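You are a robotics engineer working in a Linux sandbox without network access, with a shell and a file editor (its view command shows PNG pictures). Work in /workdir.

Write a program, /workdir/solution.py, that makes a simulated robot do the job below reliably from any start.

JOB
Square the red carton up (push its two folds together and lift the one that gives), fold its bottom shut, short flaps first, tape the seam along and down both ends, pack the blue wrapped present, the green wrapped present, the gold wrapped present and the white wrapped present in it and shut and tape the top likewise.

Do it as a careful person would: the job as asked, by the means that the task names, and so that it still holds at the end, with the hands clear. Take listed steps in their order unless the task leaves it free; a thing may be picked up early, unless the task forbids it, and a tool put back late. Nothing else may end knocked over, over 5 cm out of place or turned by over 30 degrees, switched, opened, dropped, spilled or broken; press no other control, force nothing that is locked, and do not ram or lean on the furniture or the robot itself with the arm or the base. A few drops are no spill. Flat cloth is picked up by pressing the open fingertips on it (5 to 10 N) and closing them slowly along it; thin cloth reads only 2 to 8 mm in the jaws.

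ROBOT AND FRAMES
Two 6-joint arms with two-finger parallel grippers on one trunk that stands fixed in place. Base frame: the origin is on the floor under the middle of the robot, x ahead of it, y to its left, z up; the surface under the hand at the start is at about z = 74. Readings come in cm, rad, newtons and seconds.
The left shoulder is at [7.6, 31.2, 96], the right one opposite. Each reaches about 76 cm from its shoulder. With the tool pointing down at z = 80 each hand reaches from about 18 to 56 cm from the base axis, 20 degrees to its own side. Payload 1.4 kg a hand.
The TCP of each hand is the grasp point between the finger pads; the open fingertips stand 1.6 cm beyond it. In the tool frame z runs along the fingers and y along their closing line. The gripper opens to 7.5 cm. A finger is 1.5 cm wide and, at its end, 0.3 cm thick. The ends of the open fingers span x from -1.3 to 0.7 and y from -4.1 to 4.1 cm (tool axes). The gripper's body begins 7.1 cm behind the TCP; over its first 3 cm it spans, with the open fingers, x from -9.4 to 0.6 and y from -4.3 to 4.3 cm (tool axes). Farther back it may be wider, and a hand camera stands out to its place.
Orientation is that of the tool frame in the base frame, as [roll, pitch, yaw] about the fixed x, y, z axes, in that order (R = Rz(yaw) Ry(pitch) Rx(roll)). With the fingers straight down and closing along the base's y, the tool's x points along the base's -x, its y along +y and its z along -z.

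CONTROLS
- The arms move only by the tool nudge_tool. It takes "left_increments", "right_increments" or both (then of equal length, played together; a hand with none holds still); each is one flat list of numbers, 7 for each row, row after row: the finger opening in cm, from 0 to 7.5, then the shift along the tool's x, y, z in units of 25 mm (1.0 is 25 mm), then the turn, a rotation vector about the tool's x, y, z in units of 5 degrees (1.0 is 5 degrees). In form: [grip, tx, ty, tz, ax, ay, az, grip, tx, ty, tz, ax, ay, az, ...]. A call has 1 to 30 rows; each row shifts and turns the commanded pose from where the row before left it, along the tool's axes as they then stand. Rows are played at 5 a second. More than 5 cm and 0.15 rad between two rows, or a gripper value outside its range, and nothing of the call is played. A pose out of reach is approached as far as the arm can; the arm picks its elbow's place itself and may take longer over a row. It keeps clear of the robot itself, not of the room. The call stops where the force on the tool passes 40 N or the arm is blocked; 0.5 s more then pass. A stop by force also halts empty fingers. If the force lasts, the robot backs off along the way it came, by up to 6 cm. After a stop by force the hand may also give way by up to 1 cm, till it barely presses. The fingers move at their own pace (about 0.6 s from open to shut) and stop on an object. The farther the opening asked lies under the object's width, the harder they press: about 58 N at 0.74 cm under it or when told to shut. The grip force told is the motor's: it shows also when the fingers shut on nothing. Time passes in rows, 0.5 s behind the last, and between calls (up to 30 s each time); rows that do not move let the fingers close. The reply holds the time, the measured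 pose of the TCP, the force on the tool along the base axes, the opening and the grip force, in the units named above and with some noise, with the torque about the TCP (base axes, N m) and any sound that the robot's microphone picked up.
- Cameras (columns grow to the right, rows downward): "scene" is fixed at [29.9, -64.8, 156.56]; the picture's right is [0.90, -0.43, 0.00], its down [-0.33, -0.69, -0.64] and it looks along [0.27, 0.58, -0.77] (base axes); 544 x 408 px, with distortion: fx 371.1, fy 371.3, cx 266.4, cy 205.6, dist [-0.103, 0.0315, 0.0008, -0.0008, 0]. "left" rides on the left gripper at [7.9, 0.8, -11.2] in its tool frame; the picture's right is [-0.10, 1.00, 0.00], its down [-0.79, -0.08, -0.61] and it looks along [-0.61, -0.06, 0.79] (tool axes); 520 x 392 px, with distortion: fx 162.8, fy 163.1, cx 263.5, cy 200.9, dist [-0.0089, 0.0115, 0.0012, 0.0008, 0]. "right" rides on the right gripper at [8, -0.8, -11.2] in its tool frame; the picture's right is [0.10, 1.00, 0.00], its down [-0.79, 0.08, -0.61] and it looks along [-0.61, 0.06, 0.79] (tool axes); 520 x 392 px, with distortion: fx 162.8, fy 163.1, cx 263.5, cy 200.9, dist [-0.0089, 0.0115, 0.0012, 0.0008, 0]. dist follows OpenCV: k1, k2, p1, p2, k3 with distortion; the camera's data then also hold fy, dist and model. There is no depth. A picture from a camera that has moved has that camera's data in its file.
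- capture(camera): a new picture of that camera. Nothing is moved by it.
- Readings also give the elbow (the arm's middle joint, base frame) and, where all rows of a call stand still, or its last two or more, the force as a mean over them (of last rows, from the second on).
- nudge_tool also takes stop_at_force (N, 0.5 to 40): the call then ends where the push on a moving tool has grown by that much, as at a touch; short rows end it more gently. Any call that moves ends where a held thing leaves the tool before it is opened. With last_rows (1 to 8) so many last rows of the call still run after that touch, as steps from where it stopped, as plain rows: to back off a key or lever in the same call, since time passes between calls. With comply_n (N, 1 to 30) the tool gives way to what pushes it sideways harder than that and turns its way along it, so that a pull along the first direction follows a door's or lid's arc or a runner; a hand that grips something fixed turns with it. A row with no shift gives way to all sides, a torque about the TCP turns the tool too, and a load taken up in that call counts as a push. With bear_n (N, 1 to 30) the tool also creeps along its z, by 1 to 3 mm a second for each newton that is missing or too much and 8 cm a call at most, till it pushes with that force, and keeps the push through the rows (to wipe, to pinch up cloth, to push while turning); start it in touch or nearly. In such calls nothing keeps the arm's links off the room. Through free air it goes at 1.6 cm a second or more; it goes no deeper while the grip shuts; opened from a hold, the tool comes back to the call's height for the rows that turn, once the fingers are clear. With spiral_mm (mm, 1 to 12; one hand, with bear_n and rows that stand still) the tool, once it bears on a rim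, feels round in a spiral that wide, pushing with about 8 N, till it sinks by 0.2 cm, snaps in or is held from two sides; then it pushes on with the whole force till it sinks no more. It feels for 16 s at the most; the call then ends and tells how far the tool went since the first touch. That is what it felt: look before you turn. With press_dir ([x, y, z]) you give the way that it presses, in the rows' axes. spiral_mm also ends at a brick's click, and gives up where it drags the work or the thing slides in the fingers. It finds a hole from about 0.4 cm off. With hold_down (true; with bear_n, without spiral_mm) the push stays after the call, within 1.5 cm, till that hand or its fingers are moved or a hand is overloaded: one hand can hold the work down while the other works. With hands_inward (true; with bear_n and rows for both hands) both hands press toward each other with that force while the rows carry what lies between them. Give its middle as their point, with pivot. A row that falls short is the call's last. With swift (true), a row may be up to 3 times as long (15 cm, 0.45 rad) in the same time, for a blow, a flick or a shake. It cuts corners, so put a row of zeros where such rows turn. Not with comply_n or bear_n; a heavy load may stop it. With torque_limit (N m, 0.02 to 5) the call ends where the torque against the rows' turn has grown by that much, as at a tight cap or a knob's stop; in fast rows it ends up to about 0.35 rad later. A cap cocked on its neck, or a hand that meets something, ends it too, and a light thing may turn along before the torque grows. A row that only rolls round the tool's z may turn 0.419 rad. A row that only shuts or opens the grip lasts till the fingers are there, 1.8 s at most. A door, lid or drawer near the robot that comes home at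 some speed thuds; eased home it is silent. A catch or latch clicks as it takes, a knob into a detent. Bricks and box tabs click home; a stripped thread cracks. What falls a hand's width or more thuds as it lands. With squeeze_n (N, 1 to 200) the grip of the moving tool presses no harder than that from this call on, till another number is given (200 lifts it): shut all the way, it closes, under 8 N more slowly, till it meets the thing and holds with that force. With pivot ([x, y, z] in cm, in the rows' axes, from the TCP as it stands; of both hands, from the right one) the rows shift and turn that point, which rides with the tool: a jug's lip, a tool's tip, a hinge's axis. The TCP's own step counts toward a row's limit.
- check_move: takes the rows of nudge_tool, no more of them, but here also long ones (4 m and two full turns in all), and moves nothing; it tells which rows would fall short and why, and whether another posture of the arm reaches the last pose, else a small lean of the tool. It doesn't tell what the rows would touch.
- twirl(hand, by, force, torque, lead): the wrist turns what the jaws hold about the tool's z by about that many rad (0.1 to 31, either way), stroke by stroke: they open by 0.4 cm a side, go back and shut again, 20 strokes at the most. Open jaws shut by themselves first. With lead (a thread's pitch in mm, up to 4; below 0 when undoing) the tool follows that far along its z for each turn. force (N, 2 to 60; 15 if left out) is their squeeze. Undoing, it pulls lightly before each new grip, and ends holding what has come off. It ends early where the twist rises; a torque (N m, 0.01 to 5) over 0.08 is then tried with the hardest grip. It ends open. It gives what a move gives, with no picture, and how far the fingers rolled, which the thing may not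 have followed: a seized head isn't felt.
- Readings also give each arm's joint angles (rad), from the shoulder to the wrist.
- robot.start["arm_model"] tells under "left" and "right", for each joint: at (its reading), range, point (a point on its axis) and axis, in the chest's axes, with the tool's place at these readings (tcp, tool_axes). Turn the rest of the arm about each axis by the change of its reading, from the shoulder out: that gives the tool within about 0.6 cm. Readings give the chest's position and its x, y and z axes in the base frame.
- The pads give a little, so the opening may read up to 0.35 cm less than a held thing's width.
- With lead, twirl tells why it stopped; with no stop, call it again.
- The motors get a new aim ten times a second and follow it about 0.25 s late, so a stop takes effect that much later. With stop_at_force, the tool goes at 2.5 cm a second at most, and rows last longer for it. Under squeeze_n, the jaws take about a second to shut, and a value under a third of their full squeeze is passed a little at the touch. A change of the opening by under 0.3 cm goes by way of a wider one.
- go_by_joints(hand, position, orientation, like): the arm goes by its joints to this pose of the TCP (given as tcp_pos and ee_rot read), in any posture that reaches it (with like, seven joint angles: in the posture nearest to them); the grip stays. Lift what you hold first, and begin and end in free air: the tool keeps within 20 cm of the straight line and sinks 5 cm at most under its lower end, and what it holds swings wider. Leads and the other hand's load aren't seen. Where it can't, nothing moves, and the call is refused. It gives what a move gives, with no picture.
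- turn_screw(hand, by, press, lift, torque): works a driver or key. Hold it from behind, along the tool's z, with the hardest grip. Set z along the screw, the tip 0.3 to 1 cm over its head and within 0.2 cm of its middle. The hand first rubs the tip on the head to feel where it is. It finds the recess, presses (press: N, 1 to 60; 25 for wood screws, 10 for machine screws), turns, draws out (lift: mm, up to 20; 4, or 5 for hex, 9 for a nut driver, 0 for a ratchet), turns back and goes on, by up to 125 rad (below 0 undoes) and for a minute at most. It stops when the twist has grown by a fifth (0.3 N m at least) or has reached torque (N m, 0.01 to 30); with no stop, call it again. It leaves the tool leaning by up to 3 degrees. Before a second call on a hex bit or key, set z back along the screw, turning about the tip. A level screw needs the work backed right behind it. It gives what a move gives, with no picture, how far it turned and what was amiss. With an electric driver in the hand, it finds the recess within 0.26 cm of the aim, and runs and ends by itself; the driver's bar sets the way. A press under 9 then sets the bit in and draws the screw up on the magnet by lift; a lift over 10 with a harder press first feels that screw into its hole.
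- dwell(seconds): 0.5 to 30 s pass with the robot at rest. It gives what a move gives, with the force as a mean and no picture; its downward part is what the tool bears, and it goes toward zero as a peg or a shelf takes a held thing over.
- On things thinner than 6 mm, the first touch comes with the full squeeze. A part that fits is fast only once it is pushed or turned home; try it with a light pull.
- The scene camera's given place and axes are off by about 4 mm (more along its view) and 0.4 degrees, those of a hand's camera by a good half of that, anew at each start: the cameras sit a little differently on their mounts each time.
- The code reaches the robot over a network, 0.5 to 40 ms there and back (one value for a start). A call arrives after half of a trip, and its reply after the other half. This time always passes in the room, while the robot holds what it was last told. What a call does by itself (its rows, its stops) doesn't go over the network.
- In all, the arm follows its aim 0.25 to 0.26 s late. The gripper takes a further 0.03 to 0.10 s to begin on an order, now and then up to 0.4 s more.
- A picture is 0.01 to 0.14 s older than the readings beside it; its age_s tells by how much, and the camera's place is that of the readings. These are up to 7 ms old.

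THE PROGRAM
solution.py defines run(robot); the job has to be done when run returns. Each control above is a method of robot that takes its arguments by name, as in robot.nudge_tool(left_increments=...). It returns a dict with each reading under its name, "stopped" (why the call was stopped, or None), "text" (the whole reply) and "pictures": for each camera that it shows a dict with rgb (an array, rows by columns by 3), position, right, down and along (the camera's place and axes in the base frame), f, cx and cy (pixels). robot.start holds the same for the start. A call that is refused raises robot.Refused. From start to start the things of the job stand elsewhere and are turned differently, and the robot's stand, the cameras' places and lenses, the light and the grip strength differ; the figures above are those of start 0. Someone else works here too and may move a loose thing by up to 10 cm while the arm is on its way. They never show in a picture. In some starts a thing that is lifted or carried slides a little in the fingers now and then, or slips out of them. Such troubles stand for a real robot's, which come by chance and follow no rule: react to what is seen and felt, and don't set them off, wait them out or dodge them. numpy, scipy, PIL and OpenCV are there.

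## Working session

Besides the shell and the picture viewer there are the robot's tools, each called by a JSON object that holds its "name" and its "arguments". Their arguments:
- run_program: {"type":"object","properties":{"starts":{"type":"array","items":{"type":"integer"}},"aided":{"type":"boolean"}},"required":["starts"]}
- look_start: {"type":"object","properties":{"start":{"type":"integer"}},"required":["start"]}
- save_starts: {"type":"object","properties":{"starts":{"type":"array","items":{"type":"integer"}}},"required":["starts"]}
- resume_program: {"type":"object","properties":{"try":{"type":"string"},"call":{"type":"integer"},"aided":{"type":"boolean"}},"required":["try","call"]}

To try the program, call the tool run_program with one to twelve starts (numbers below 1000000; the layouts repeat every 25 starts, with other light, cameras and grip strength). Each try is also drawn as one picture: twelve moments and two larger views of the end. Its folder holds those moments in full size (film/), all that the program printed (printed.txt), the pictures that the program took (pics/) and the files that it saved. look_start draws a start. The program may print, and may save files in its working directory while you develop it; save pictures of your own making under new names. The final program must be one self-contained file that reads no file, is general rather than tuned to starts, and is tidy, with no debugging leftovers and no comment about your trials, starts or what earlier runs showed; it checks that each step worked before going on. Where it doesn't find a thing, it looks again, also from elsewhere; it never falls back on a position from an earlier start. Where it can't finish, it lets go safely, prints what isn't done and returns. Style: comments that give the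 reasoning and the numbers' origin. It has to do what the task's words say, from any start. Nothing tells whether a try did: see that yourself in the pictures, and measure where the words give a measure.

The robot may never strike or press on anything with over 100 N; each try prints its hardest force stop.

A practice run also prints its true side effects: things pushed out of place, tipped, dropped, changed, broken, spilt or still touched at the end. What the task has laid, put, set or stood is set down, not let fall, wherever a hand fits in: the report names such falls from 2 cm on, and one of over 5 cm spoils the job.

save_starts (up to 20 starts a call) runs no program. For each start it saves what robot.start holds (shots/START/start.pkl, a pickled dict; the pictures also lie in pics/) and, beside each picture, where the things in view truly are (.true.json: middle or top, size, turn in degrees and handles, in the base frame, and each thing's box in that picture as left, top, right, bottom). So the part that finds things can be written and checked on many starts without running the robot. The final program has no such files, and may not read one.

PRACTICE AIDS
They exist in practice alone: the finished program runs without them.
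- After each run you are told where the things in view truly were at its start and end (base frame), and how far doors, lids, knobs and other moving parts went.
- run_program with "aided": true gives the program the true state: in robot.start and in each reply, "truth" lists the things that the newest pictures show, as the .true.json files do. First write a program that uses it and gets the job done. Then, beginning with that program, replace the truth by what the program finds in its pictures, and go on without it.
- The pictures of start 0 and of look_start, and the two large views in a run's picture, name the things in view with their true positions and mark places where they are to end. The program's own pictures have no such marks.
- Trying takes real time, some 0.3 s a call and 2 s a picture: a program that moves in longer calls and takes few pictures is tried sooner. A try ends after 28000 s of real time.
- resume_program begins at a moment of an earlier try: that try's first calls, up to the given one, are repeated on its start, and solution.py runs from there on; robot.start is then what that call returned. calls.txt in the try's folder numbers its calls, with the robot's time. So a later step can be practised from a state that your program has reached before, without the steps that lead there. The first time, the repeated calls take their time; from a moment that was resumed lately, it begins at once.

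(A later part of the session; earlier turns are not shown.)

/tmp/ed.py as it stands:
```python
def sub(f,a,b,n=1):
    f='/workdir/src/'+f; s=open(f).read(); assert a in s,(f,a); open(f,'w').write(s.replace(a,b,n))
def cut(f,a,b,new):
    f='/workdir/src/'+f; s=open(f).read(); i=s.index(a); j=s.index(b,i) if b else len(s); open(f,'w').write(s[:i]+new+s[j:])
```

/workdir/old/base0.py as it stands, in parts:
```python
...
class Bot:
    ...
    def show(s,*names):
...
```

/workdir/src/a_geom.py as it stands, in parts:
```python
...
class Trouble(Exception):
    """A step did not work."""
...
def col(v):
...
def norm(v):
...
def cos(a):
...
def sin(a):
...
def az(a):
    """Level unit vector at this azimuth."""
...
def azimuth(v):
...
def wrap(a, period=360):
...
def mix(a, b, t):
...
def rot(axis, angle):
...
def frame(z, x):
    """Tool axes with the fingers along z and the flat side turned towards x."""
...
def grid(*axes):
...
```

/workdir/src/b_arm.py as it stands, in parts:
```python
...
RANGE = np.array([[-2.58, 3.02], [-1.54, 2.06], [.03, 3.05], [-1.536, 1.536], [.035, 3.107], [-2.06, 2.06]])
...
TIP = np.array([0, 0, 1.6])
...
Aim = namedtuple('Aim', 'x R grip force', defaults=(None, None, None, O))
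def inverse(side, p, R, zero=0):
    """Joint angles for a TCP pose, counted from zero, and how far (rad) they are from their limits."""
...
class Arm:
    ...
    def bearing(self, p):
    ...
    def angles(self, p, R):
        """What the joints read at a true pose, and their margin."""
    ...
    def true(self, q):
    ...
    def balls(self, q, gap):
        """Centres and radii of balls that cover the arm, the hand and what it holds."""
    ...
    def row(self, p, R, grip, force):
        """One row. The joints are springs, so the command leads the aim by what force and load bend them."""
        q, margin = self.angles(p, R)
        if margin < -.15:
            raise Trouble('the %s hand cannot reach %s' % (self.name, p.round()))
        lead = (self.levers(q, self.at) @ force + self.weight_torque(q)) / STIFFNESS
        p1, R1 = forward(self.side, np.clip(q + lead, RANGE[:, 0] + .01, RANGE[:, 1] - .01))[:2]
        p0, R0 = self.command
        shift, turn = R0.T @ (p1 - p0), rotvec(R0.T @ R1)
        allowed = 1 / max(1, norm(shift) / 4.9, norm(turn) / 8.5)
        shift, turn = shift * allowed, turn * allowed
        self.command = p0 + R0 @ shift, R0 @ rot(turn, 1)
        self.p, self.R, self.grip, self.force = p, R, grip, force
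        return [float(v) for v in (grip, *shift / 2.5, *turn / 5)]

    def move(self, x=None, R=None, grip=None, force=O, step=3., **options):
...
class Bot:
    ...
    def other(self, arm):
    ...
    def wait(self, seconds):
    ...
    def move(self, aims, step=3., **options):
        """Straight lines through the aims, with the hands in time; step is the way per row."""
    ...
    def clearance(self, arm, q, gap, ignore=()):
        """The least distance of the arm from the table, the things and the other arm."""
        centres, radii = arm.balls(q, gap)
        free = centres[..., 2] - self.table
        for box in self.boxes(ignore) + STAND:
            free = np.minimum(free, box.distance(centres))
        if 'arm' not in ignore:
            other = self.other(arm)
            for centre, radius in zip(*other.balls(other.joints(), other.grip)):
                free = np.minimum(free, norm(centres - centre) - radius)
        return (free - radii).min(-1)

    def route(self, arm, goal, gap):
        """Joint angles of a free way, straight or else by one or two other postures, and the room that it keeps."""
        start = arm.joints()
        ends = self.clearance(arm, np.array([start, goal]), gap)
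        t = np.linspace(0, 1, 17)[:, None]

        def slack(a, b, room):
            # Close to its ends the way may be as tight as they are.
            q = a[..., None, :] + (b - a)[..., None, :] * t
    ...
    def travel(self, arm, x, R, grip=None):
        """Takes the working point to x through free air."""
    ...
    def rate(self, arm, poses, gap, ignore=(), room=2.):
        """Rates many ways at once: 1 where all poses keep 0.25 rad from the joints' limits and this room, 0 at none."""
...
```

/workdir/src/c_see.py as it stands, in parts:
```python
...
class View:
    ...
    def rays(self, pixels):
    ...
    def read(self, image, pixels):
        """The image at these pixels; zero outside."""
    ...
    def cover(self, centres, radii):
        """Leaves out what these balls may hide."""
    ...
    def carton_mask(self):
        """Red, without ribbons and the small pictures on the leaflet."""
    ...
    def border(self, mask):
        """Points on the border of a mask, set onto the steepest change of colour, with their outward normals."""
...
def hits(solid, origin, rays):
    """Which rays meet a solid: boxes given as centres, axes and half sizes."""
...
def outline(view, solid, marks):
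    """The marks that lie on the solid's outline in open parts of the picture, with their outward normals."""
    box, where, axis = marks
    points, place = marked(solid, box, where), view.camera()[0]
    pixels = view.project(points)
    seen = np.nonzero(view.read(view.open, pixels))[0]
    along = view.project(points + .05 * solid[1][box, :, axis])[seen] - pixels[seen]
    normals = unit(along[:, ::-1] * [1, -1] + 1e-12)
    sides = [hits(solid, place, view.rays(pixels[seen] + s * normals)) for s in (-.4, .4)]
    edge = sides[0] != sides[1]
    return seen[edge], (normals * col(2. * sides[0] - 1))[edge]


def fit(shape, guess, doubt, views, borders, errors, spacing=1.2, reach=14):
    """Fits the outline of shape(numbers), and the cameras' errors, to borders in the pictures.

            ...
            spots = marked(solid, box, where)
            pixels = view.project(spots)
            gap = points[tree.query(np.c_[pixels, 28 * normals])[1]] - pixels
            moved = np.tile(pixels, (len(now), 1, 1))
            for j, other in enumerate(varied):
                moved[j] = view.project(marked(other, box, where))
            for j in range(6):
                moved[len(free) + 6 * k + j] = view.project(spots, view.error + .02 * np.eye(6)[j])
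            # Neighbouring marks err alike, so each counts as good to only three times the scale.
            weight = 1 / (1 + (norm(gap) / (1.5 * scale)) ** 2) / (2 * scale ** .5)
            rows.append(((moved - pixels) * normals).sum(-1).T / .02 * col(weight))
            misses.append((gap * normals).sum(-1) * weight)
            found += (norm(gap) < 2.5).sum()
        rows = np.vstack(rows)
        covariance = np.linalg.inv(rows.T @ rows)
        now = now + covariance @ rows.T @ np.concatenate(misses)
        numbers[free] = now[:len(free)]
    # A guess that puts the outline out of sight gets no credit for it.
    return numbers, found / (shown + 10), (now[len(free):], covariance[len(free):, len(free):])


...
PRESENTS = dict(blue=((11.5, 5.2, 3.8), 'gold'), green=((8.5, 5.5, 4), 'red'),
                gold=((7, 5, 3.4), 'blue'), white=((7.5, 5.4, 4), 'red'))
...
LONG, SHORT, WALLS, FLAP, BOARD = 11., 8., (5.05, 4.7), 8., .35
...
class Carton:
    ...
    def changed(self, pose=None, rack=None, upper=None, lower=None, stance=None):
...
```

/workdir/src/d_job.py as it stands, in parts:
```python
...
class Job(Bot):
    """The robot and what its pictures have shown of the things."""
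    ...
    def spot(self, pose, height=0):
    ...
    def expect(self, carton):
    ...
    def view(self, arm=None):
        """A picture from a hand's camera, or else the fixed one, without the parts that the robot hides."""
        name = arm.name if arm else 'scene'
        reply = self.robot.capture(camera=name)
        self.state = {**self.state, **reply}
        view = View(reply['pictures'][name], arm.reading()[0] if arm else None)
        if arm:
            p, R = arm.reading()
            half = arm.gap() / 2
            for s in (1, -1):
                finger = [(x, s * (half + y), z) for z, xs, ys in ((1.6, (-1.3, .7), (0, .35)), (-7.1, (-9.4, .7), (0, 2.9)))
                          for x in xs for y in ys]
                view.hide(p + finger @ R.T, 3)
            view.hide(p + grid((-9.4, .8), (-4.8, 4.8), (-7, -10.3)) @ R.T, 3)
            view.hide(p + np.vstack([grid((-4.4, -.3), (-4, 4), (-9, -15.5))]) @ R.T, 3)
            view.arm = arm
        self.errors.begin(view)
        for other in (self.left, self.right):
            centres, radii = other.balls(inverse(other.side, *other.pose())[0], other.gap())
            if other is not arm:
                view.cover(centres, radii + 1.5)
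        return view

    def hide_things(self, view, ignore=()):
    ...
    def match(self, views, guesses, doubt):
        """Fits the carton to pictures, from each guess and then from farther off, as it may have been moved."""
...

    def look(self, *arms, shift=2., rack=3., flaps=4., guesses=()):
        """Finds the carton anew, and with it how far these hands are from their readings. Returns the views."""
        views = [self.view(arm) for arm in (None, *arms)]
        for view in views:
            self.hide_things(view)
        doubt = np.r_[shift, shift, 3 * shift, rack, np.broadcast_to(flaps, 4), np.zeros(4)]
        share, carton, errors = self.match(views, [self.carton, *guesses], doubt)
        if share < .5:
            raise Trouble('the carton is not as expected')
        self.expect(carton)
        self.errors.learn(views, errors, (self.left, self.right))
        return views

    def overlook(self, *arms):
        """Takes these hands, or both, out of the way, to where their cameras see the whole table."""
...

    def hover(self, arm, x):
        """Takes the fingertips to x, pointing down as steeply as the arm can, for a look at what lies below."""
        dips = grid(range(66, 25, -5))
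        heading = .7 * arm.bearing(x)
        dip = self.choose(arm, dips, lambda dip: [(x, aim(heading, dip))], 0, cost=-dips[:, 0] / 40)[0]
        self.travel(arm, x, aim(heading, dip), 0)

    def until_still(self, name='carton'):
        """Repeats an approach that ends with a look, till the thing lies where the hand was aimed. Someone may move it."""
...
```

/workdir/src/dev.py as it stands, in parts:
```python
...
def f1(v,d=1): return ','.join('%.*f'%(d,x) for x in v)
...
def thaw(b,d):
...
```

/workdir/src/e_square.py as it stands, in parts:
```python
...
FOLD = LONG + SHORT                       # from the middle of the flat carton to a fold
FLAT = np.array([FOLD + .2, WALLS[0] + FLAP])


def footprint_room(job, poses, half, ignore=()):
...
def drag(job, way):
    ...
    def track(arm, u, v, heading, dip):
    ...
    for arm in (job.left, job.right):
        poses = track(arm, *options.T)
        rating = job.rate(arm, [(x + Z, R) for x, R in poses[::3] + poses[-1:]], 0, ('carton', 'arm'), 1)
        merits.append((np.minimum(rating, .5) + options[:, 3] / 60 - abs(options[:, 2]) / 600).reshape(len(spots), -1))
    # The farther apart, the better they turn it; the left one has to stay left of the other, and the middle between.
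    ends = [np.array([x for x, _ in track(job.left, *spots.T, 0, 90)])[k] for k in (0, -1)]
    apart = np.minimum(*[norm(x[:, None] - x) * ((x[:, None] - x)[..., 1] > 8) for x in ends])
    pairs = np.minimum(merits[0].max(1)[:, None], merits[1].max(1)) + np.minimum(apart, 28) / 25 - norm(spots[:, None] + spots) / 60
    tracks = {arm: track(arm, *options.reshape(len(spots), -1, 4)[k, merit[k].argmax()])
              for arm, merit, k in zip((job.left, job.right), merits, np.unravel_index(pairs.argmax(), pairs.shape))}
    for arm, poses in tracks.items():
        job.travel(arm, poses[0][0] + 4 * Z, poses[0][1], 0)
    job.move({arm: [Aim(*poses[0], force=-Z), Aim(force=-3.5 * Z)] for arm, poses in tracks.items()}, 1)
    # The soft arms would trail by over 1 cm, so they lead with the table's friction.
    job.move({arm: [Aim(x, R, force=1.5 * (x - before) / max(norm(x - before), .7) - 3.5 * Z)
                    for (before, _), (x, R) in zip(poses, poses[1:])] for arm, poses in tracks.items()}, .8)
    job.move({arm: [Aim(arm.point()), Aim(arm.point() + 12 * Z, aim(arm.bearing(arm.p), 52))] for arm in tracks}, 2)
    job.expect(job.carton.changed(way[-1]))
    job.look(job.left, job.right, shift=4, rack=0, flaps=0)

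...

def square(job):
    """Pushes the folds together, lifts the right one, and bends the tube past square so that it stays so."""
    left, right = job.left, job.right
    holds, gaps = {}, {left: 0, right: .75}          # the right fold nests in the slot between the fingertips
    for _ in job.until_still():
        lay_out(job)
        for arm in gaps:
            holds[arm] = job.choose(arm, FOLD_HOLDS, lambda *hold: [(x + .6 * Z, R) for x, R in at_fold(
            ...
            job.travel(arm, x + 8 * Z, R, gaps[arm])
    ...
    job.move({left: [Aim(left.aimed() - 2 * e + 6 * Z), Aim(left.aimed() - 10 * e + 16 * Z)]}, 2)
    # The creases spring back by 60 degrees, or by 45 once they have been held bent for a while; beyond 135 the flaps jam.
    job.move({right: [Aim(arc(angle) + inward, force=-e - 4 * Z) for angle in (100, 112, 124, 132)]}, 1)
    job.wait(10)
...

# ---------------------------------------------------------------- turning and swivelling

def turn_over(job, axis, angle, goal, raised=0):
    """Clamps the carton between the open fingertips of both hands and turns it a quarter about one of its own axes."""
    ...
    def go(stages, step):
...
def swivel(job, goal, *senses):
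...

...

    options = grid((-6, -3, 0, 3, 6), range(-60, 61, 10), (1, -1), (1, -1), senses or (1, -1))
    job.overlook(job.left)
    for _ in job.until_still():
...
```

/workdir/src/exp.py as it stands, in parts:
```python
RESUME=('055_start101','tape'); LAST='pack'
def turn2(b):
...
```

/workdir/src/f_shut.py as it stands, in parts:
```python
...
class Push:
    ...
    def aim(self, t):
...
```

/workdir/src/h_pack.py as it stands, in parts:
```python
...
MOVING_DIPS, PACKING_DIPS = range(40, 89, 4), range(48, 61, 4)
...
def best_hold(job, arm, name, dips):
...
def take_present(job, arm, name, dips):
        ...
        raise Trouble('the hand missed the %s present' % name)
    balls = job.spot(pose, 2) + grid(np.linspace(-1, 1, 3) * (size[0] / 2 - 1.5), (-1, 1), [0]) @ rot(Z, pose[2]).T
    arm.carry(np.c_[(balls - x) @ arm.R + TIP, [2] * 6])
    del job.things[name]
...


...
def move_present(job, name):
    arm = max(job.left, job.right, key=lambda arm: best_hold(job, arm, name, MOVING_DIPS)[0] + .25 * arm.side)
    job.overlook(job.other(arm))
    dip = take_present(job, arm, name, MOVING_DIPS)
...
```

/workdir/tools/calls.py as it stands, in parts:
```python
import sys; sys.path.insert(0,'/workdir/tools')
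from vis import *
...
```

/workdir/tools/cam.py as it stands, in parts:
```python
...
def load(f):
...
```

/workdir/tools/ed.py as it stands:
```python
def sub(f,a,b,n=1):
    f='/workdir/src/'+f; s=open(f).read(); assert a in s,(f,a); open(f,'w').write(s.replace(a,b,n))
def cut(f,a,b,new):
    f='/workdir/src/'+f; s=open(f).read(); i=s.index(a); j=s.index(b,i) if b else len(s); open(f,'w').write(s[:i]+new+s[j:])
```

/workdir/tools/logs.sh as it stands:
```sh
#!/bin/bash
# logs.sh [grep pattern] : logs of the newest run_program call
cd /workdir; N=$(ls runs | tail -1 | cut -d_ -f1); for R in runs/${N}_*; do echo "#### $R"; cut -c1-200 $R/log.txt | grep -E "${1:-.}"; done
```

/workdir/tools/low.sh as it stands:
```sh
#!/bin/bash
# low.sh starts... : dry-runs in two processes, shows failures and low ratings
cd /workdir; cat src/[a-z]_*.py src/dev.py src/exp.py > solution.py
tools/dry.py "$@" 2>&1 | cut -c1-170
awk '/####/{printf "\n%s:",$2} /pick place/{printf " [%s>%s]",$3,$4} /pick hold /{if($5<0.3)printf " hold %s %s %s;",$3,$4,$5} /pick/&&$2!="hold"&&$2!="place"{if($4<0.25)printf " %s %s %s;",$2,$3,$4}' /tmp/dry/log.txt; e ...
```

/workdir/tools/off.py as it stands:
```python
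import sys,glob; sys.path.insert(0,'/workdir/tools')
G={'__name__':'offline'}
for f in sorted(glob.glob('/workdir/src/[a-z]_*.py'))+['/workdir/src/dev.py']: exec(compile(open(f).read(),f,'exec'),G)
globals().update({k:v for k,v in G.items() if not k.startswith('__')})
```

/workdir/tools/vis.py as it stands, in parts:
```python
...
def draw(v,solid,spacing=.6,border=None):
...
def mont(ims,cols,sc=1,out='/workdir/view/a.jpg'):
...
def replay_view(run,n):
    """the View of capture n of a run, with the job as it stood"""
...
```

```bash
cd /workdir && python3 - <<'E'
import sys; sys.path.insert(0,'/workdir/tools')
from ed import *
sub('b_arm.py',"""                free = np.minimum(free, norm(centres - centre) - radius)
""","""                free = np.minimum(free, norm(centres - centre) - radius - .7)     # the controller's own margin
""")
sub('d_job.py',"    def hover(self","""    def park(self, arm):
        \"\"\"Takes a hand to its own side, so that the other has the whole table.\"\"\"
        self.travel(arm, np.array([27., arm.side * 42, 104]), aim(20 * arm.side, 64), 0)

    def hover(self""")
sub('h_pack.py',"job.overlook(job.other(arm))","job.park(job.other(arm))")
sub('h_pack.py',"job.overlook(job.left)","job.park(job.left)")
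cut('e_square.py',"def square(job):","    left, right = job.left","""def raise_fold(job):
    \"\"\"Pushes the folds together and lifts the right one, till the tube stands square.\"\"\"
""")
cut('e_square.py',"    # The creases spring back by 60","\n\n# ---------------------------------------------------------------- turning","""    job.expect(job.carton.changed([*(hinge - LONG * e)[:2], job.carton.yaw], 90))


def corner(job, angle, depth):
    \"\"\"Fingertips astride the lying tube's upper right corner, with its right wall at this angle to the table.\"\"\"
    carton, e = job.carton, az(job.carton.yaw)
    hinge = carton.centre + (LONG - SHORT * cos(carton.rack)) * e - SHORT * sin(carton.rack) * Z
    R = frame(-e * np.tan(np.radians(40)) - Z + .15 * az(carton.yaw + 90), -az(carton.yaw + 90))
    return hinge + 2 * SHORT * (e * cos(angle) + Z * sin(angle)) + depth * R[:, 2], R


def bend(job, last):
    \"\"\"Bends the tube to this angle, holds it so, and lets go.\"\"\"
    arm = job.right
    for _ in range(3):
        carton, e = job.carton, az(job.carton.yaw)
        sense = np.sign(last - carton.rack)
        # A push along the wall pins the tube to the table; should it slide all the same, the picture tells.
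        job.move({arm: [Aim(*corner(job, angle, 1), force=2.5 * sense * (Z * cos(angle) - e * sin(angle)) - 7 * (e * cos(angle) + Z * sin(angle)))
                        for angle in np.linspace(carton.rack, last, 5)[1:]]}, 1)
        job.expect(carton.changed(carton.numbers[:3] + SHORT * (cos(last) - cos(carton.rack)) * e, last))
        job.look(job.left, rack=6, flaps=0)
        if sense * (last - job.carton.rack) < 4:
            break
    job.wait(10)
    carton = job.carton
    rest = carton.rack - sense * SPRING
    job.move({arm: [corner(job, angle, depth) for angle, depth in (
        (mix(carton.rack, rest, .35), .5), (mix(carton.rack, rest, .7), .5), (rest, .5), (rest - 8 * sense, -1), (rest - 12 * sense, -4), (rest - 12 * sense, -9))]}, 1)
    job.expect(carton.changed(carton.numbers[:3] + SHORT * (cos(rest) - cos(carton.rack)) * e, rest))


def square(job):
    \"\"\"Opens the flat carton to a tube, and bends that past square so that it springs back to square.\"\"\"
    arm, flat = job.right, job.carton.changed(rack=2)
    if job.carton.rack < 20:
        raise_fold(job)
        flat = job.carton.changed(job.carton.numbers[:3] + SHORT * az(job.carton.yaw), 2)
    else:
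        for _ in job.until_still():
            job.travel(arm, *corner(job, job.carton.rack, -6), 3)
            job.look(arm, shift=.7, flaps=0)
        arm.move(*corner(job, job.carton.rack, -1), step=1)
        arm.move(*corner(job, job.carton.rack, 1), force=-4 * Z, step=.5)
    bend(job, 90 + SPRING if job.carton.rack <= 90 else 90 - SPRING + 8)
    job.overlook()
    job.look(job.left, arm, rack=15, flaps=0, guesses=[job.carton.changed(rack=50), flat])
    if abs(job.carton.rack - 90) > 9:
        raise Trouble('the carton did not stay square')
""")
sub('e_square.py',"FLAT = np.array([FOLD + .2, WALLS[0] + FLAP])\n","FLAT = np.array([FOLD + .2, WALLS[0] + FLAP])\nSPRING = 42                               # the tube springs back by this much, once it was held bent for 10 s\n")
sub('exp.py',"RESUME=('055_start101','tape'); LAST='pack'","RESUME=('056_start101','pack'); LAST=None")
E
NOPICK=1 tools/mk.sh; tools/low.sh $(seq 100 111)
```

```text
resume at call 360
dry ok sim 366 cpu 5.6
100   line 1184 raise_fold(job)
  line 1109 lay_out(job)
  line 1101 drag(job, way[:9])
  line 1082 job.travel(arm, poses[0][0] + 4 * Z, poses[0][1], 0)
  line 375 way, room = self.route(arm, goal, max(grip, arm.gap()))
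  line 366 raise Trouble('no free way for the %s hand' % arm.name)
 Trouble('no free way for the right hand')
101 dry ok sim 760 cpu 19.5
102 dry ok sim 737 cpu 18.6
103 dry ok sim 795 cpu 20.6
104   line 1788 move_present(job, name)
  line 1770 dip = take_present(job, arm, name, MOVING_DIPS)
  line 1703 raise Trouble('the %s present cannot be reached' % name)
 Trouble('the white present cannot be reached')
105   line 1192 bend(job, 90 + SPRING if job.carton.rack <= 90 else 90 - SPRING + 8)
  line 1175 job.move({arm: [corner(job, angle, depth) for angle, depth in (
 Trouble('the right hand cannot reach [ 43. -36.  97.]')
106   line 1788 move_present(job, name)
  line 1770 dip = take_present(job, arm, name, MOVING_DIPS)
  line 1703 raise Trouble('the %s present cannot be reached' % name)
 Trouble('the green present cannot be reached')
107 dry ok sim 769 cpu 19.2
108 dry ok sim 765 cpu 19.3
109 dry ok sim 777 cpu 18.6
110   line 1653 run_tape(job)
  line 1640 job.left.shift(6 * Z + 8 * az(job.carton.yaw + 90), step=2)
 Trouble('the left hand cannot reach [ 48.   3. 100.]')
111 dry ok sim 789 cpu 17.8

100: hold white left -0.15; [white>1.10] hold gold right 0.07; [gold>1.08]
101: [blue>1.19] [white>1.10] [gold>1.18]
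102: [gold>1.17] [blue>0.63]
103: [blue>1.01] hold gold left -0.01; [gold>0.16] turn_over left 0.05; turn_over left -0.20; [gold>1.13] [white>1.13]
104: hold white left -0.99;
105: [blue>-0.11] [gold>0.25] [gold>0.30]
106: hold green left -1.41;
107: [blue>1.19] [gold>1.20] [white>1.18]
108: [blue>1.10] [green>1.19] [white>1.13]
109: [green>1.18] [gold>1.12] [white>1.15]
110:
111: [green>1.19] hold gold right 0.07; [gold>1.04] [blue>1.19] [white>1.16]
```

{"name": "resume_program", "arguments": {"try": "056_start101", "call": 360, "aided": true}}

```text
start 101: the program ran to its end; ended at 693 s after 24 calls; force stops 0; side effects: present blue is still touched; picture: runs/057_start101/film.png
truly, at the start (base frame, cm): red carton middle [49.6, -23.3, 74.2], turned -78.0 degrees; wrapped present middle [36.0, 3.9, 75.9], turned -14.0 degrees; red carton inside top [45.2, -24.3, 82.3], turned -78.0 degrees; wrapped present middle [36.9, 16.5, 76.0], turned -100.0 degrees; wrapped present middle [53.6, 11.4, 75.7], turned 150.0 degrees; wrapped present middle [49.3, 0.7, 76.0], turned 114.0 degrees; red carton left bottom flap middle [40.4, -22.2, 74.8], turned to 0.0 degrees (shut 90.0, open 0.0); red carton front bottom flap middle [40.7, -25.2, 74.2], turned to 0.0 degrees (shut 90.0, open 0.0); red carton left wall middle [49.0, -20.4, 74.8], turned to 2.0 degrees (shut 90.0, open 0.0); red carton back bottom flap middle [44.0, -40.9, 75.1], turned to 0.0 degrees (shut 90.0, open 0.0); red carton left top flap middle [57.5, -18.6, 74.8], turned to 0.0 degrees (shut 90.0, open 0.0); red carton back wall middle [52.9, -39.0, 75.1], turned to 178.0 degrees (shut 90.0, open 0.0); red carton front top flap middle [58.5, -21.5, 74.2], turned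 to 0.0 degrees (shut 90.0, open 0.0); kettle switch middle [63.8, 51.3, 85.8], turned to 0.0 degrees (shut 0.0, open 14.0); red carton back top flap middle [61.8, -37.1, 75.1], turned to 0.0 degrees (shut 90.0, open 0.0)
truly, at the end (base frame, cm): red carton middle [39.7, -5.0, 79.2], turned 17.0 degrees; wrapped present middle [45.6, -14.3, 97.1], turned 16.0 degrees; wrapped present middle [36.9, 16.5, 76.0], turned -100.0 degrees; wrapped present middle [44.9, 14.6, 76.0], turned -118.0 degrees; red carton right top flap middle [52.7, -9.7, 88.0], turned to -0.1 degrees (shut 90.0, open 0.0); red carton back top flap middle [44.2, -20.7, 88.4], turned to 0.7 degrees (shut 90.0, open 0.0); red carton front top flap middle [39.7, -5.1, 88.4], turned to 1.1 degrees (shut 90.0, open 0.0); red carton right wall middle [52.7, -9.7, 79.3], turned to 90.4 degrees (shut 90.0, open 0.0); red carton left top flap middle [31.3, -16.1, 88.0], turned to 0.7 degrees (shut 90.0, open 0.0); red carton back wall middle [44.2, -20.8, 79.3], turned to 89.6 degrees (shut 90.0, open 0.0); red carton right bottom flap middle [48.8, -10.8, 74.6], turned to 89.9 degrees (shut 90.0, open 0.0); red carton back bottom flap middle [43.1, -16.9, 74.2], turned to 89.9 degrees (shut 90.0, open 0.0); red carton front bottom flap middle [40.9, -8.9, 74.2], turned to 90.2 degrees (shut 90.0, open 0.0); carton leaflet middle [79.9, -18.8, 87.3], turned -96.0 degrees; kettle switch middle [63.8, 51.3, 85.8], turned to 0.0 degrees (shut 0.0, open 14.0)
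truly, parts that move: red carton left bottom flap turns from 90 (shut) to 0 (open) degrees: 0 at the start, 0 to 89.9 on the way, 89.9 at the end; red carton front bottom flap turns from 90 (shut) to 0 (open) degrees: 0 at the start, 0 to 90.3 on the way, 90.2 at the end; red carton left wall turns from 90 (shut) to 0 (open) degrees: 2 at the start, 2 to 90.5 on the way, 90.4 at the end; red carton back bottom flap turns from 90 (shut) to 0 (open) degrees: 0 at the start, 0 to 90.2 on the way, 89.9 at the end; red carton left top flap turns from 90 (shut) to 0 (open) degrees: 0 at the start, 0 to 0.7 on the way, 0.7 at the end; red carton back wall turns from 90 (shut) to 0 (open) degrees: 178 at the start, 89.5 to 178 on the way, 89.6 at the end; red carton front top flap turns from 90 (shut) to 0 (open) degrees: 0 at the start, 0 to 3 on the way, 1.1 at the end; kettle switch turns from 0 (shut) to 14 (open) degrees: 0 at the start, 0 to 0 on the way, 0 at the end
```

```bash
cd /workdir && tools/logs.sh | grep -vE ' aim |rip|down|  [rl] th' | cut -c1-150
```

```text
#### runs/057_start101
== pack 360 t654
   pick swivel right 1.00 [  0. -10.   1.  -1.   1.]
364 see 41.5,-11.3,79.2/-6 r88 f-1,-0,6,0 q0.68 r -0.3,-0.7,-0.1,-1.1,0.7,3.9 T 41.5,-12.2,79.2/-4 r90 bb90 lb90 rb90 
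372 see 41.9,-12.0,79.2/16 r89 f-4,1,9,4 q0.60 r -0.0,-0.8,-0.0,-1.3,0.2,3.8 T 42.0,-12.9,79.2/17 r90 bb90 lb90 rb90 2s
   pick hold blue right 1.00 [ 0. 56.]
379 took blue gap 5.21 34.6,6.9,14.9 T 34.2,6.4,75.9/15 t0 T 42.0,-12.9,79.2/17 r90 fb90
   pick pack right 1.00 [0.]
383 see 41.9,-12.0,79.2/17 r91 f-4,1,8,2 q0.44 r -0.1,-0.7,-0.3,-2.2,-0.0,3.3 T 42.0,-12.9,79.2/17 r- bb90 fb90 rb90 
TROUBLE the carton is not as expected
```

```bash
cd /workdir && cat > tools/fitview.py <<'E'
#!/usr/bin/env python3
"""fitview.py run n... : the views with the expected (or, with F=1, the next known) outline"""
import sys; sys.path.insert(0,'/workdir/tools')
from vis import *
run=sys.argv[1]; ims=[]
for group in sys.argv[2:]:
    ns=[int(n) for n in group.split(',')]; js=[replay_view(run,n) for n in ns]; j=js[0][0]; vs=[v for _,v in js]
    for v in vs: j.hide_things(v)
    share,c,e=j.match(vs,[j.carton],np.r_[1,1,3,3,[4]*4,np.zeros(4)]); print(ns,'%.2f'%share,c.numbers)
    ims+=[draw(v,c.solid,border=v.border(v.carton_mask())) for v in vs]
mont(ims,2,float(os.environ.get('S',1)))
E
chmod +x tools/fitview.py; S=1.2 tools/fitview.py 057_start101 371,372 382,383
```

```text
[371, 372] 0.61 [ 41.86 -12.25  16.36  89.21  -4.31   0.71   8.59   3.81  90.    90.    90.    90.  ]
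[382, 383] 0.44 [ 41.94 -12.02  16.7   90.63  -3.81   1.26   7.7    2.    90.    90.    90.    90.  ]
```

View /workdir/view/a.jpg

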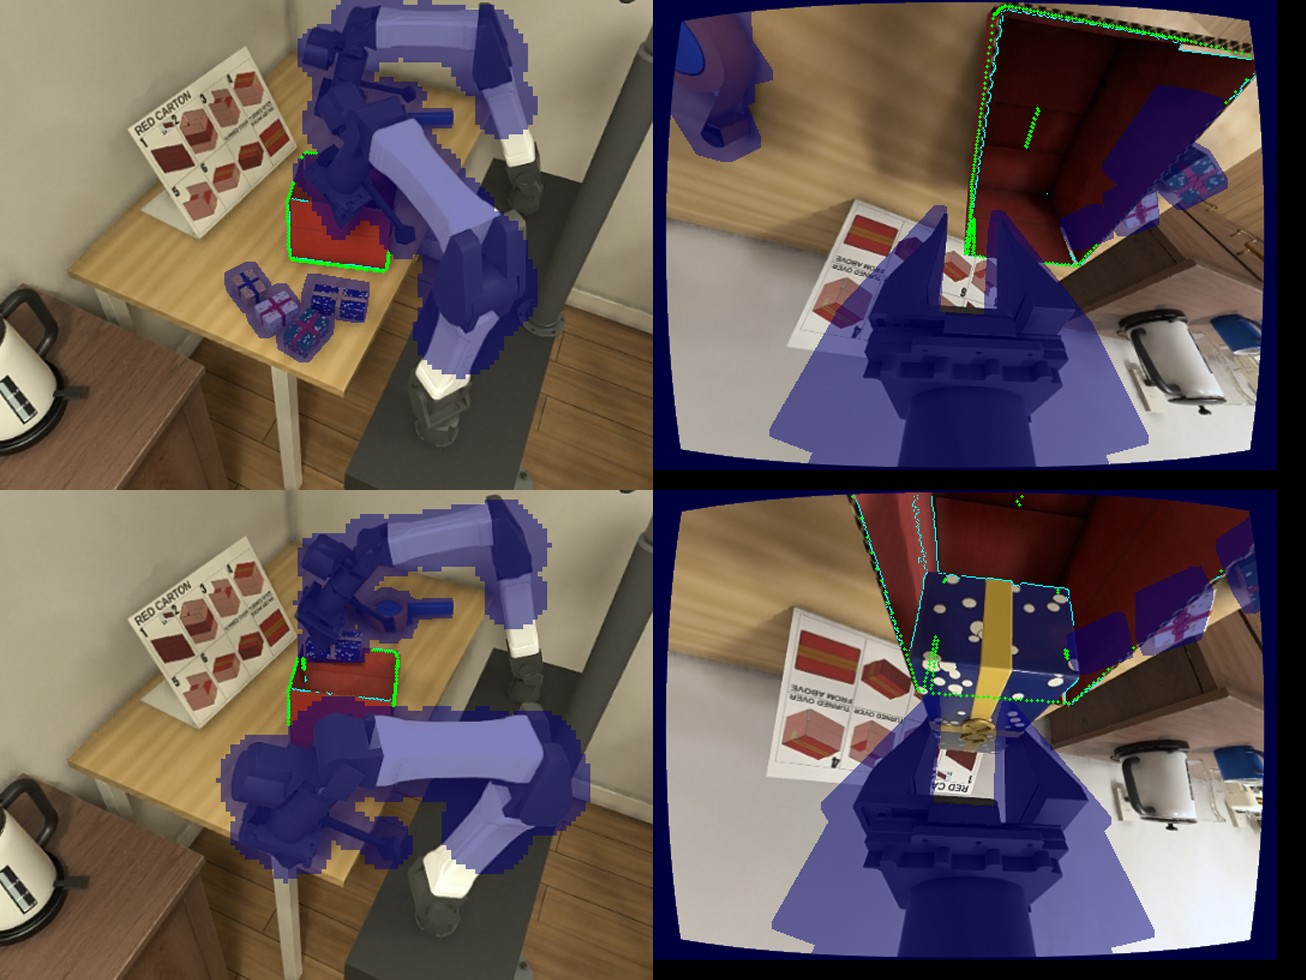

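```bash
cd /workdir && python3 - <<'E'
import sys; sys.path.insert(0,'/workdir/tools')
from ed import *
sub('c_see.py',"""    edge = sides[0] != sides[1]
    return seen[edge], (normals * col(2. * sides[0] - 1))[edge]
""","""    edge = sides[0] != sides[1]
    seen, normals = seen[edge], (normals * col(2. * sides[0] - 1))[edge]
    # Narrow slits between the boards do not show.
    wide = ~hits(solid, place, view.rays(pixels[seen] + 4 * normals))
    return seen[wide], normals[wide]
""")
sub('c_see.py',"""            # Neighbouring marks err alike, so each counts as good to only three times the scale.
            weight = 1 / (1 + (norm(gap) / (1.5 * scale)) ** 2) / (2 * scale ** .5)
""","""            # The cut edges are not red, so from close by the border may be a board's thickness off.
            coarse = np.maximum(BOARD * view.focal[0] / norm(spots - view.place) / 2.5, 1)
            # Neighbouring marks err alike, so each is trusted less than it is sharp.
            weight = 1 / (1 + (norm(gap) / (1.5 * np.maximum(scale, 1.5 * coarse))) ** 2) / (2 * scale ** .5 * coarse)
""")
sub('c_see.py',"found += (norm(gap) < 2.5).sum()","found += (norm(gap) < 2.5 * coarse).sum()")
sub('d_job.py',"            view.arm = arm\n","            view.cover(p + arm.held[:, :3] @ R.T, arm.held[:, 3] + 1.2)\n            view.arm = arm\n")
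sub('h_pack.py',"np.linspace(-1, 1, 3) * (size[0] / 2 - 1.5), (-1, 1), [0])","np.linspace(-1, 1, 4) * (size[0] / 2 - 1.5), (-1, 1), [0])")
sub('h_pack.py',"[2] * 6]","[2] * 8]")
E
S=1 tools/fitview.py 057_start101 363,364 371,372 382,383;  tools/fitview.py 055_start101 174,175 195,196,197 252,253
```

```text
[363, 364] 0.75 [ 41.42 -11.13  -5.14  89.32  -2.09  -0.47   6.11   0.    90.    90.    90.    90.  ]
[371, 372] 0.68 [ 41.86 -12.12  16.56  88.93  -5.54   0.8    8.92   3.68  90.    90.    90.    90.  ]
[382, 383] 0.68 [ 41.92 -11.87  17.8   89.92  -4.11   0.79   8.22   2.24  90.    90.    90.    90.  ]
[174, 175] 0.60 [ 40.22 -11.72 -32.32  92.33  -1.96   0.2    4.37  -0.28   0.     0.     0.     0.  ]
[195, 196, 197] 0.57 [ 39.87 -11.55 -32.77  91.13   0.9   79.08   0.26  77.46   0.     0.     0.     0.  ]
[252, 253] 0.55 [ 39.78 -11.95 -32.95  88.53  51.56  85.02  55.45  85.     0.     0.     0.     0.  ]
```

```bash
cd /workdir && python3 - <<'E'
import sys,re; sys.path.insert(0,'/workdir/tools')
from ed import *
sub('d_job.py',"shift=2., rack=3., flaps=4., guesses=()):","shift=2., rack=3., guesses=()):")
sub('d_job.py',"        doubt = np.r_[shift, shift, 3 * shift, rack, np.broadcast_to(flaps, 4), np.zeros(4)]\n",
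"        ajar = (self.carton.upper > 0) & (self.carton.upper < 90)\n        doubt = np.r_[shift, shift, 3 * shift, rack, 8 * ajar, np.zeros(4)]\n")
for f in 'd_job.py e_square.py f_shut.py g_tape.py h_pack.py'.split():
    s=open('src/'+f).read(); s=re.sub(r", flaps=(0|\([\d, ]+\))","",s); open('src/'+f,'w').write(s)
sub('b_arm.py',"""        q, margin = self.angles(p, R)
        if margin < -.15:
""","""        q, margin = self.angles(p, R)
        x = p + R @ self.at
        for _ in range(20):
            if q[3] > RANGE[3, 1]:        # high up the wrist cannot point as steeply, so the hand leans
                R = rot(az(self.bearing(p) + 90), -1.5) @ R
                p = x - R @ self.at
                q, margin = self.angles(p, R)
        if margin < -.15:
""")
cut('e_square.py',"    tracks = {arm: track(arm, *options.reshape","    for arm, poses in tracks.items():\n        job.travel","""    for best in np.argsort(-pairs.ravel()):
        tracks = {arm: track(arm, *options.reshape(len(spots), -1, 4)[k, merit[k].argmax()])
                  for arm, merit, k in zip((job.left, job.right), merits, np.unravel_index(best, pairs.shape))}
        if job.apart(*tracks.values(), 0) > 4:
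            break
""")
sub('b_arm.py',"    def route(self","""    def apart(self, left_poses, right_poses, gap):
        \"\"\"The least distance between the arms as they go through these poses together.\"\"\"
        (a, ra), (b, rb) = (arm.balls(np.array([inverse(arm.side, x - R @ arm.at, R)[0] for x, R in poses]), gap)
                            for arm, poses in ((self.left, left_poses), (self.right, right_poses)))
        return (norm(a[:, :, None] - b[:, None]) - col(ra) - rb).min()

    def route(self""")
E
cat > /tmp/t5.py <<'E'
import sys; sys.path.insert(0,'/workdir/tools')
from vis import *
S=pickle.load(open('/workdir/view/surveys.pkl','rb'))
def job(n):
    d,st=S[n]
    class P: start=st; n=0; last=st
    j=Job(P()); thaw(j,d); j.left.at=j.right.at=TIP; return j
if __name__=='__main__':
  for n in S:
    j=job(n); print(n,'front %.0f side %.0f leaflet %s'%(j.front,j.side,f1(j.places['leaflet'],0)),' '.join('%s %s %.1f'%(k[:2],f1(j.places[k],0),max(best_hold(j,a,k,MOVING_DIPS)[0] for a in (j.left,j.right))) for k in PRESENTS))
  for n,name in ((104,'white'),(106,'green'),(103,'gold'),(100,'white')):
    j=job(n); p=j.places[name]; h=PRESENTS[name][0][2]
    for mis in (0,10,20,30):
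      for back in (0,1.5):
        o=grid((0,180),range(32,140,4),(-mis,mis))
        hd=p[2]+o[:,0]; R=aim(hd+o[:,2],o[:,1]); x=j.spot(p,h-1)-az(hd)*back+R@TIP
        s=j.rate(j.left,[(x+Z*a,R) for a in (0,3,7)],6.4,(name,'arm'),.6); print(n,mis,back,'%.2f'%s.max(),o[s.argmax()],end=' | ')
      print()
E
python3 /tmp/t5.py
```

```text
100 front 30 side 29 leaflet 79,-17,0 bl 50,22,6 1.0 gr 35,23,139 1.0 go 60,10,55 0.1 wh 62,22,139 -0.2
101 front 25 side 24 leaflet 70,-17,-6 bl 36,4,165 1.0 gr 37,17,80 1.0 go 54,12,150 1.0 wh 49,1,115 1.0
102 front 25 side 19 leaflet 64,-16,-13 bl 37,-1,148 1.0 gr 34,12,27 1.0 go 51,1,26 1.0 wh 43,13,90 1.0
103 front 29 side 14 leaflet 69,-35,9 bl 44,-4,30 1.0 gr 38,8,69 1.0 go 59,-4,132 0.9 wh 63,5,13 0.8
104 front 30 side 29 leaflet 72,-16,16 bl 45,10,91 1.0 gr 50,23,-18 1.0 go 57,9,160 1.0 wh 64,22,130 -1.0
105 front 29 side 15 leaflet 77,-35,-1 bl 40,0,-1 1.0 gr 41,8,-6 1.0 go 52,-3,86 1.0 wh 62,6,169 0.9
106 front 30 side 25 leaflet 79,-22,-0 bl 36,4,0 1.0 gr 63,19,111 -1.4 go 49,4,51 1.0 wh 50,16,161 1.0
107 front 20 side 24 leaflet 59,-19,-2 bl 36,4,67 1.0 gr 35,18,102 1.0 go 48,6,95 1.0 wh 52,15,18 1.0
108 front 25 side 24 leaflet 71,-15,-9 bl 32,-7,122 1.0 gr 43,16,-2 1.0 go 43,6,23 1.0 wh 61,13,13 1.0
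109 front 25 side 34 leaflet 73,-12,-2 bl 36,19,4 1.0 gr 34,29,82 1.0 go 54,26,15 1.0 wh 58,17,170 1.0
110 front 34 side 30 leaflet 83,-17,0 bl 48,13,-10 1.0 gr 45,22,2 1.0 go 65,12,130 0.2 wh 60,25,17 1.0
111 front 29 side 24 leaflet 75,-13,7 bl 49,5,152 1.0 gr 36,5,113 1.0 go 64,2,-135 0.1 wh 57,16,16 1.0
104 0 0 -0.87 [180.  68.   0.] | 104 0 1.5 -0.47 [180.  68.   0.] | 
104 10 0 -0.09 [180.  64.  10.] | 104 10 1.5 -0.25 [180.  68.  10.] | 
104 20 0 1.00 [180.  36.  20.] | 104 20 1.5 0.98 [180.  60.  20.] | 
104 30 0 1.00 [180.  52.  30.] | 104 30 1.5 1.00 [180.  52.  30.] | 
106 0 0 -1.19 [ 0. 96.  0.] | 106 0 1.5 -1.01 [180.  68.   0.] | 
106 10 0 -0.62 [  0. 116.  10.] | 106 10 1.5 -0.72 [  0. 112.  10.] | 
106 20 0 -0.77 [180.  68.  20.] | 106 20 1.5 -0.51 [180.  68.  20.] | 
106 30 0 -0.59 [180.  68.  30.] | 106 30 1.5 -0.47 [180.  68.  30.] | 
103 0 0 1.00 [180.  40.   0.] | 103 0 1.5 0.81 [180.  48.   0.] | 
103 10 0 1.00 [180.  40. -10.] | 103 10 1.5 1.00 [180.  48.  10.] | 
103 20 0 0.93 [180.  40. -20.] | 103 20 1.5 1.00 [180.  40. -20.] | 
103 30 0 0.63 [180.  36. -30.] | 103 30 1.5 0.73 [180.  40. -30.] | 
100 0 0 -0.07 [180.  64.   0.] | 100 0 1.5 0.08 [180.  68.   0.] | 
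100 10 0 1.00 [180.  36.  10.] | 100 10 1.5 0.95 [180.  64.  10.] | 
100 20 0 1.00 [180.  36.  20.] | 100 20 1.5 1.00 [180.  36.  20.] | 
100 30 0 1.00 [180.  52.  30.] | 100 30 1.5 1.00 [180.  48.  30.] | 
```

```bash
cd /workdir && cat > /tmp/t6.py <<'E'
exec(open('/tmp/t5.py').read().split("if __name__")[0])
for n,name in ((106,'green'),(104,'white')):
    j=job(n); p=j.places[name]; h=PRESENTS[name][0][2]
    for ign in ((),tuple(PRESENTS)):
     for mis in (0,10,15,20,30):
      for back in (0,1.5):
        o=grid((0,180),range(28,140,4),(-mis,mis))
        hd=p[2]+o[:,0]; R=aim(hd+o[:,2],o[:,1]); x=j.spot(p,h-1)-az(hd)*back+R@TIP
        s=j.rate(j.left,[(x+Z*a,R) for a in (0,3,7)],6.4,(name,'arm')+ign,.6); k=s.argmax(); print(n,mis,back,'%.2f'%s.max(),o[k],f1(j.left.angles(x[k]-R[k]@TIP,R[k])[0]),end=' | ')
      print()
import json,glob
L={}
for f in sorted(glob.glob('/workdir/shots/*/pics/*.true.json'))+sorted(glob.glob('/workdir/shots/*/*.true.json')):
    n=int(f.split('/')[3]); T=json.load(open(f)); T=T if isinstance(T,list) else T.get('things',T)
    for t in T:
        if t['name']=='wrapped present': L.setdefault(n%25,{})[t['size'][0]]=(*t['centre'][:2],t['yaw'])
for n in sorted(L):
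    print(n,*['%.0f,%.0f off%.0f d%.0f;'%(x,y,wrap(yaw-azimuth(np.array([x-6,y-30])),180),np.hypot(x-6,y-30)) for k,(x,y,yaw) in L[n].items() if np.hypot(x-6,y-30)>56])
E
python3 /tmp/t6.py
```

```text
106 0 0 -1.19 [ 0. 96.  0.] 0.1,1.5,0.2,1.4,1.5,2.1 | 106 0 1.5 -1.01 [180.  68.   0.] 0.2,1.5,0.2,1.2,1.2,-1.0 | 
106 10 0 -0.62 [  0. 116.  10.] 0.0,1.1,1.1,0.7,1.2,2.2 | 106 10 1.5 -0.72 [  0. 112.  10.] 0.1,1.2,0.9,0.8,1.3,2.2 | 
106 15 0 -0.70 [  0. 124. -15.] -0.0,1.6,0.2,1.3,1.0,1.7 | 106 15 1.5 -0.60 [180.  68.  15.] 0.2,1.5,0.2,1.2,1.3,-0.7 | 
106 20 0 -0.77 [180.  68.  20.] 0.2,1.5,0.2,1.1,1.3,-0.6 | 106 20 1.5 -0.51 [180.  68.  20.] 0.2,1.5,0.2,1.1,1.3,-0.7 | 
106 30 0 -0.59 [180.  68.  30.] 0.2,1.5,0.2,1.1,1.4,-0.5 | 106 30 1.5 -0.47 [180.  68.  30.] 0.2,1.3,0.5,1.0,1.4,-0.5 | 
106 0 0 -1.19 [ 0. 96.  0.] 0.1,1.5,0.2,1.4,1.5,2.1 | 106 0 1.5 -1.01 [180.  68.   0.] 0.2,1.5,0.2,1.2,1.2,-1.0 | 
106 10 0 -0.62 [  0. 116.  10.] 0.0,1.1,1.1,0.7,1.2,2.2 | 106 10 1.5 -0.72 [  0. 112.  10.] 0.1,1.2,0.9,0.8,1.3,2.2 | 
106 15 0 -0.70 [  0. 124. -15.] -0.0,1.6,0.2,1.3,1.0,1.7 | 106 15 1.5 -0.60 [180.  68.  15.] 0.2,1.5,0.2,1.2,1.3,-0.7 | 
106 20 0 -0.77 [180.  68.  20.] 0.2,1.5,0.2,1.1,1.3,-0.6 | 106 20 1.5 -0.51 [180.  68.  20.] 0.2,1.5,0.2,1.1,1.3,-0.7 | 
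106 30 0 -0.59 [180.  68.  30.] 0.2,1.5,0.2,1.1,1.4,-0.5 | 106 30 1.5 -0.47 [180.  68.  30.] 0.2,1.3,0.5,1.0,1.4,-0.5 | 
104 0 0 -0.87 [180.  68.   0.] 0.1,1.5,0.2,1.1,1.3,-0.7 | 104 0 1.5 -0.47 [180.  68.   0.] 0.1,1.5,0.2,1.1,1.3,-0.7 | 
104 10 0 -0.09 [180.  64.  10.] 0.1,1.3,0.6,0.8,1.3,-0.5 | 104 10 1.5 -0.25 [180.  68.  10.] 0.1,1.3,0.5,1.0,1.4,-0.6 | 
104 15 0 0.87 [180.  56.  15.] 0.1,1.1,1.0,0.5,1.3,-0.4 | 104 15 1.5 0.05 [180.  64.  15.] 0.1,1.2,0.8,0.7,1.4,-0.5 | 
104 20 0 1.00 [180.  36.  20.] 0.1,0.9,1.6,-0.3,1.2,-0.3 | 104 20 1.5 0.98 [180.  60.  20.] 0.1,1.1,1.0,0.5,1.4,-0.4 | 
104 30 0 1.00 [180.  52.  30.] 0.1,1.0,1.3,0.2,1.4,-0.2 | 104 30 1.5 1.00 [180.  52.  30.] 0.1,1.0,1.3,0.2,1.4,-0.2 | 
104 0 0 -0.87 [180.  68.   0.] 0.1,1.5,0.2,1.1,1.3,-0.7 | 104 0 1.5 -0.47 [180.  68.   0.] 0.1,1.5,0.2,1.1,1.3,-0.7 | 
104 10 0 -0.09 [180.  64.  10.] 0.1,1.3,0.6,0.8,1.3,-0.5 | 104 10 1.5 -0.25 [180.  68.  10.] 0.1,1.3,0.5,1.0,1.4,-0.6 | 
104 15 0 0.87 [180.  56.  15.] 0.1,1.1,1.0,0.5,1.3,-0.4 | 104 15 1.5 0.05 [180.  64.  15.] 0.1,1.2,0.8,0.7,1.4,-0.5 | 
104 20 0 1.00 [180.  36.  20.] 0.1,0.9,1.6,-0.3,1.2,-0.3 | 104 20 1.5 0.98 [180.  60.  20.] 0.1,1.1,1.0,0.5,1.4,-0.4 | 
104 30 0 1.00 [180.  36.  30.] 0.1,0.9,1.6,-0.3,1.4,-0.1 | 104 30 1.5 1.00 [180.  36.  30.] 0.1,0.9,1.7,-0.4,1.4,-0.2 | 
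0 60,10 off73 d58; 63,22 off-33 d57;
1
2
3 59,-4 off-16 d62; 62,6 off37 d61;
4 63,22 off-40 d58;
5 52,-3 off-57 d57; 62,6 off12 d61;
6 63,18 off-60 d58;
7
8 61,14 off30 d57;
9
10 65,12 off-33 d61;
11 64,2 off71 d65;
12
13 63,7 off-45 d62;
14 65,9 off71 d63;
15 61,8 off-7 d59;
16 62,16 off71 d58;
17 67,-5 off-71 d71; 66,7 off-86 d64;
18 59,1 off32 d61; 60,12 off59 d57;
19 54,-6 off9 d60; 59,4 off29 d58;
20 60,-1 off22 d62;
21
22 62,18 off36 d57;
23
24 60,5 off90 d59;
```

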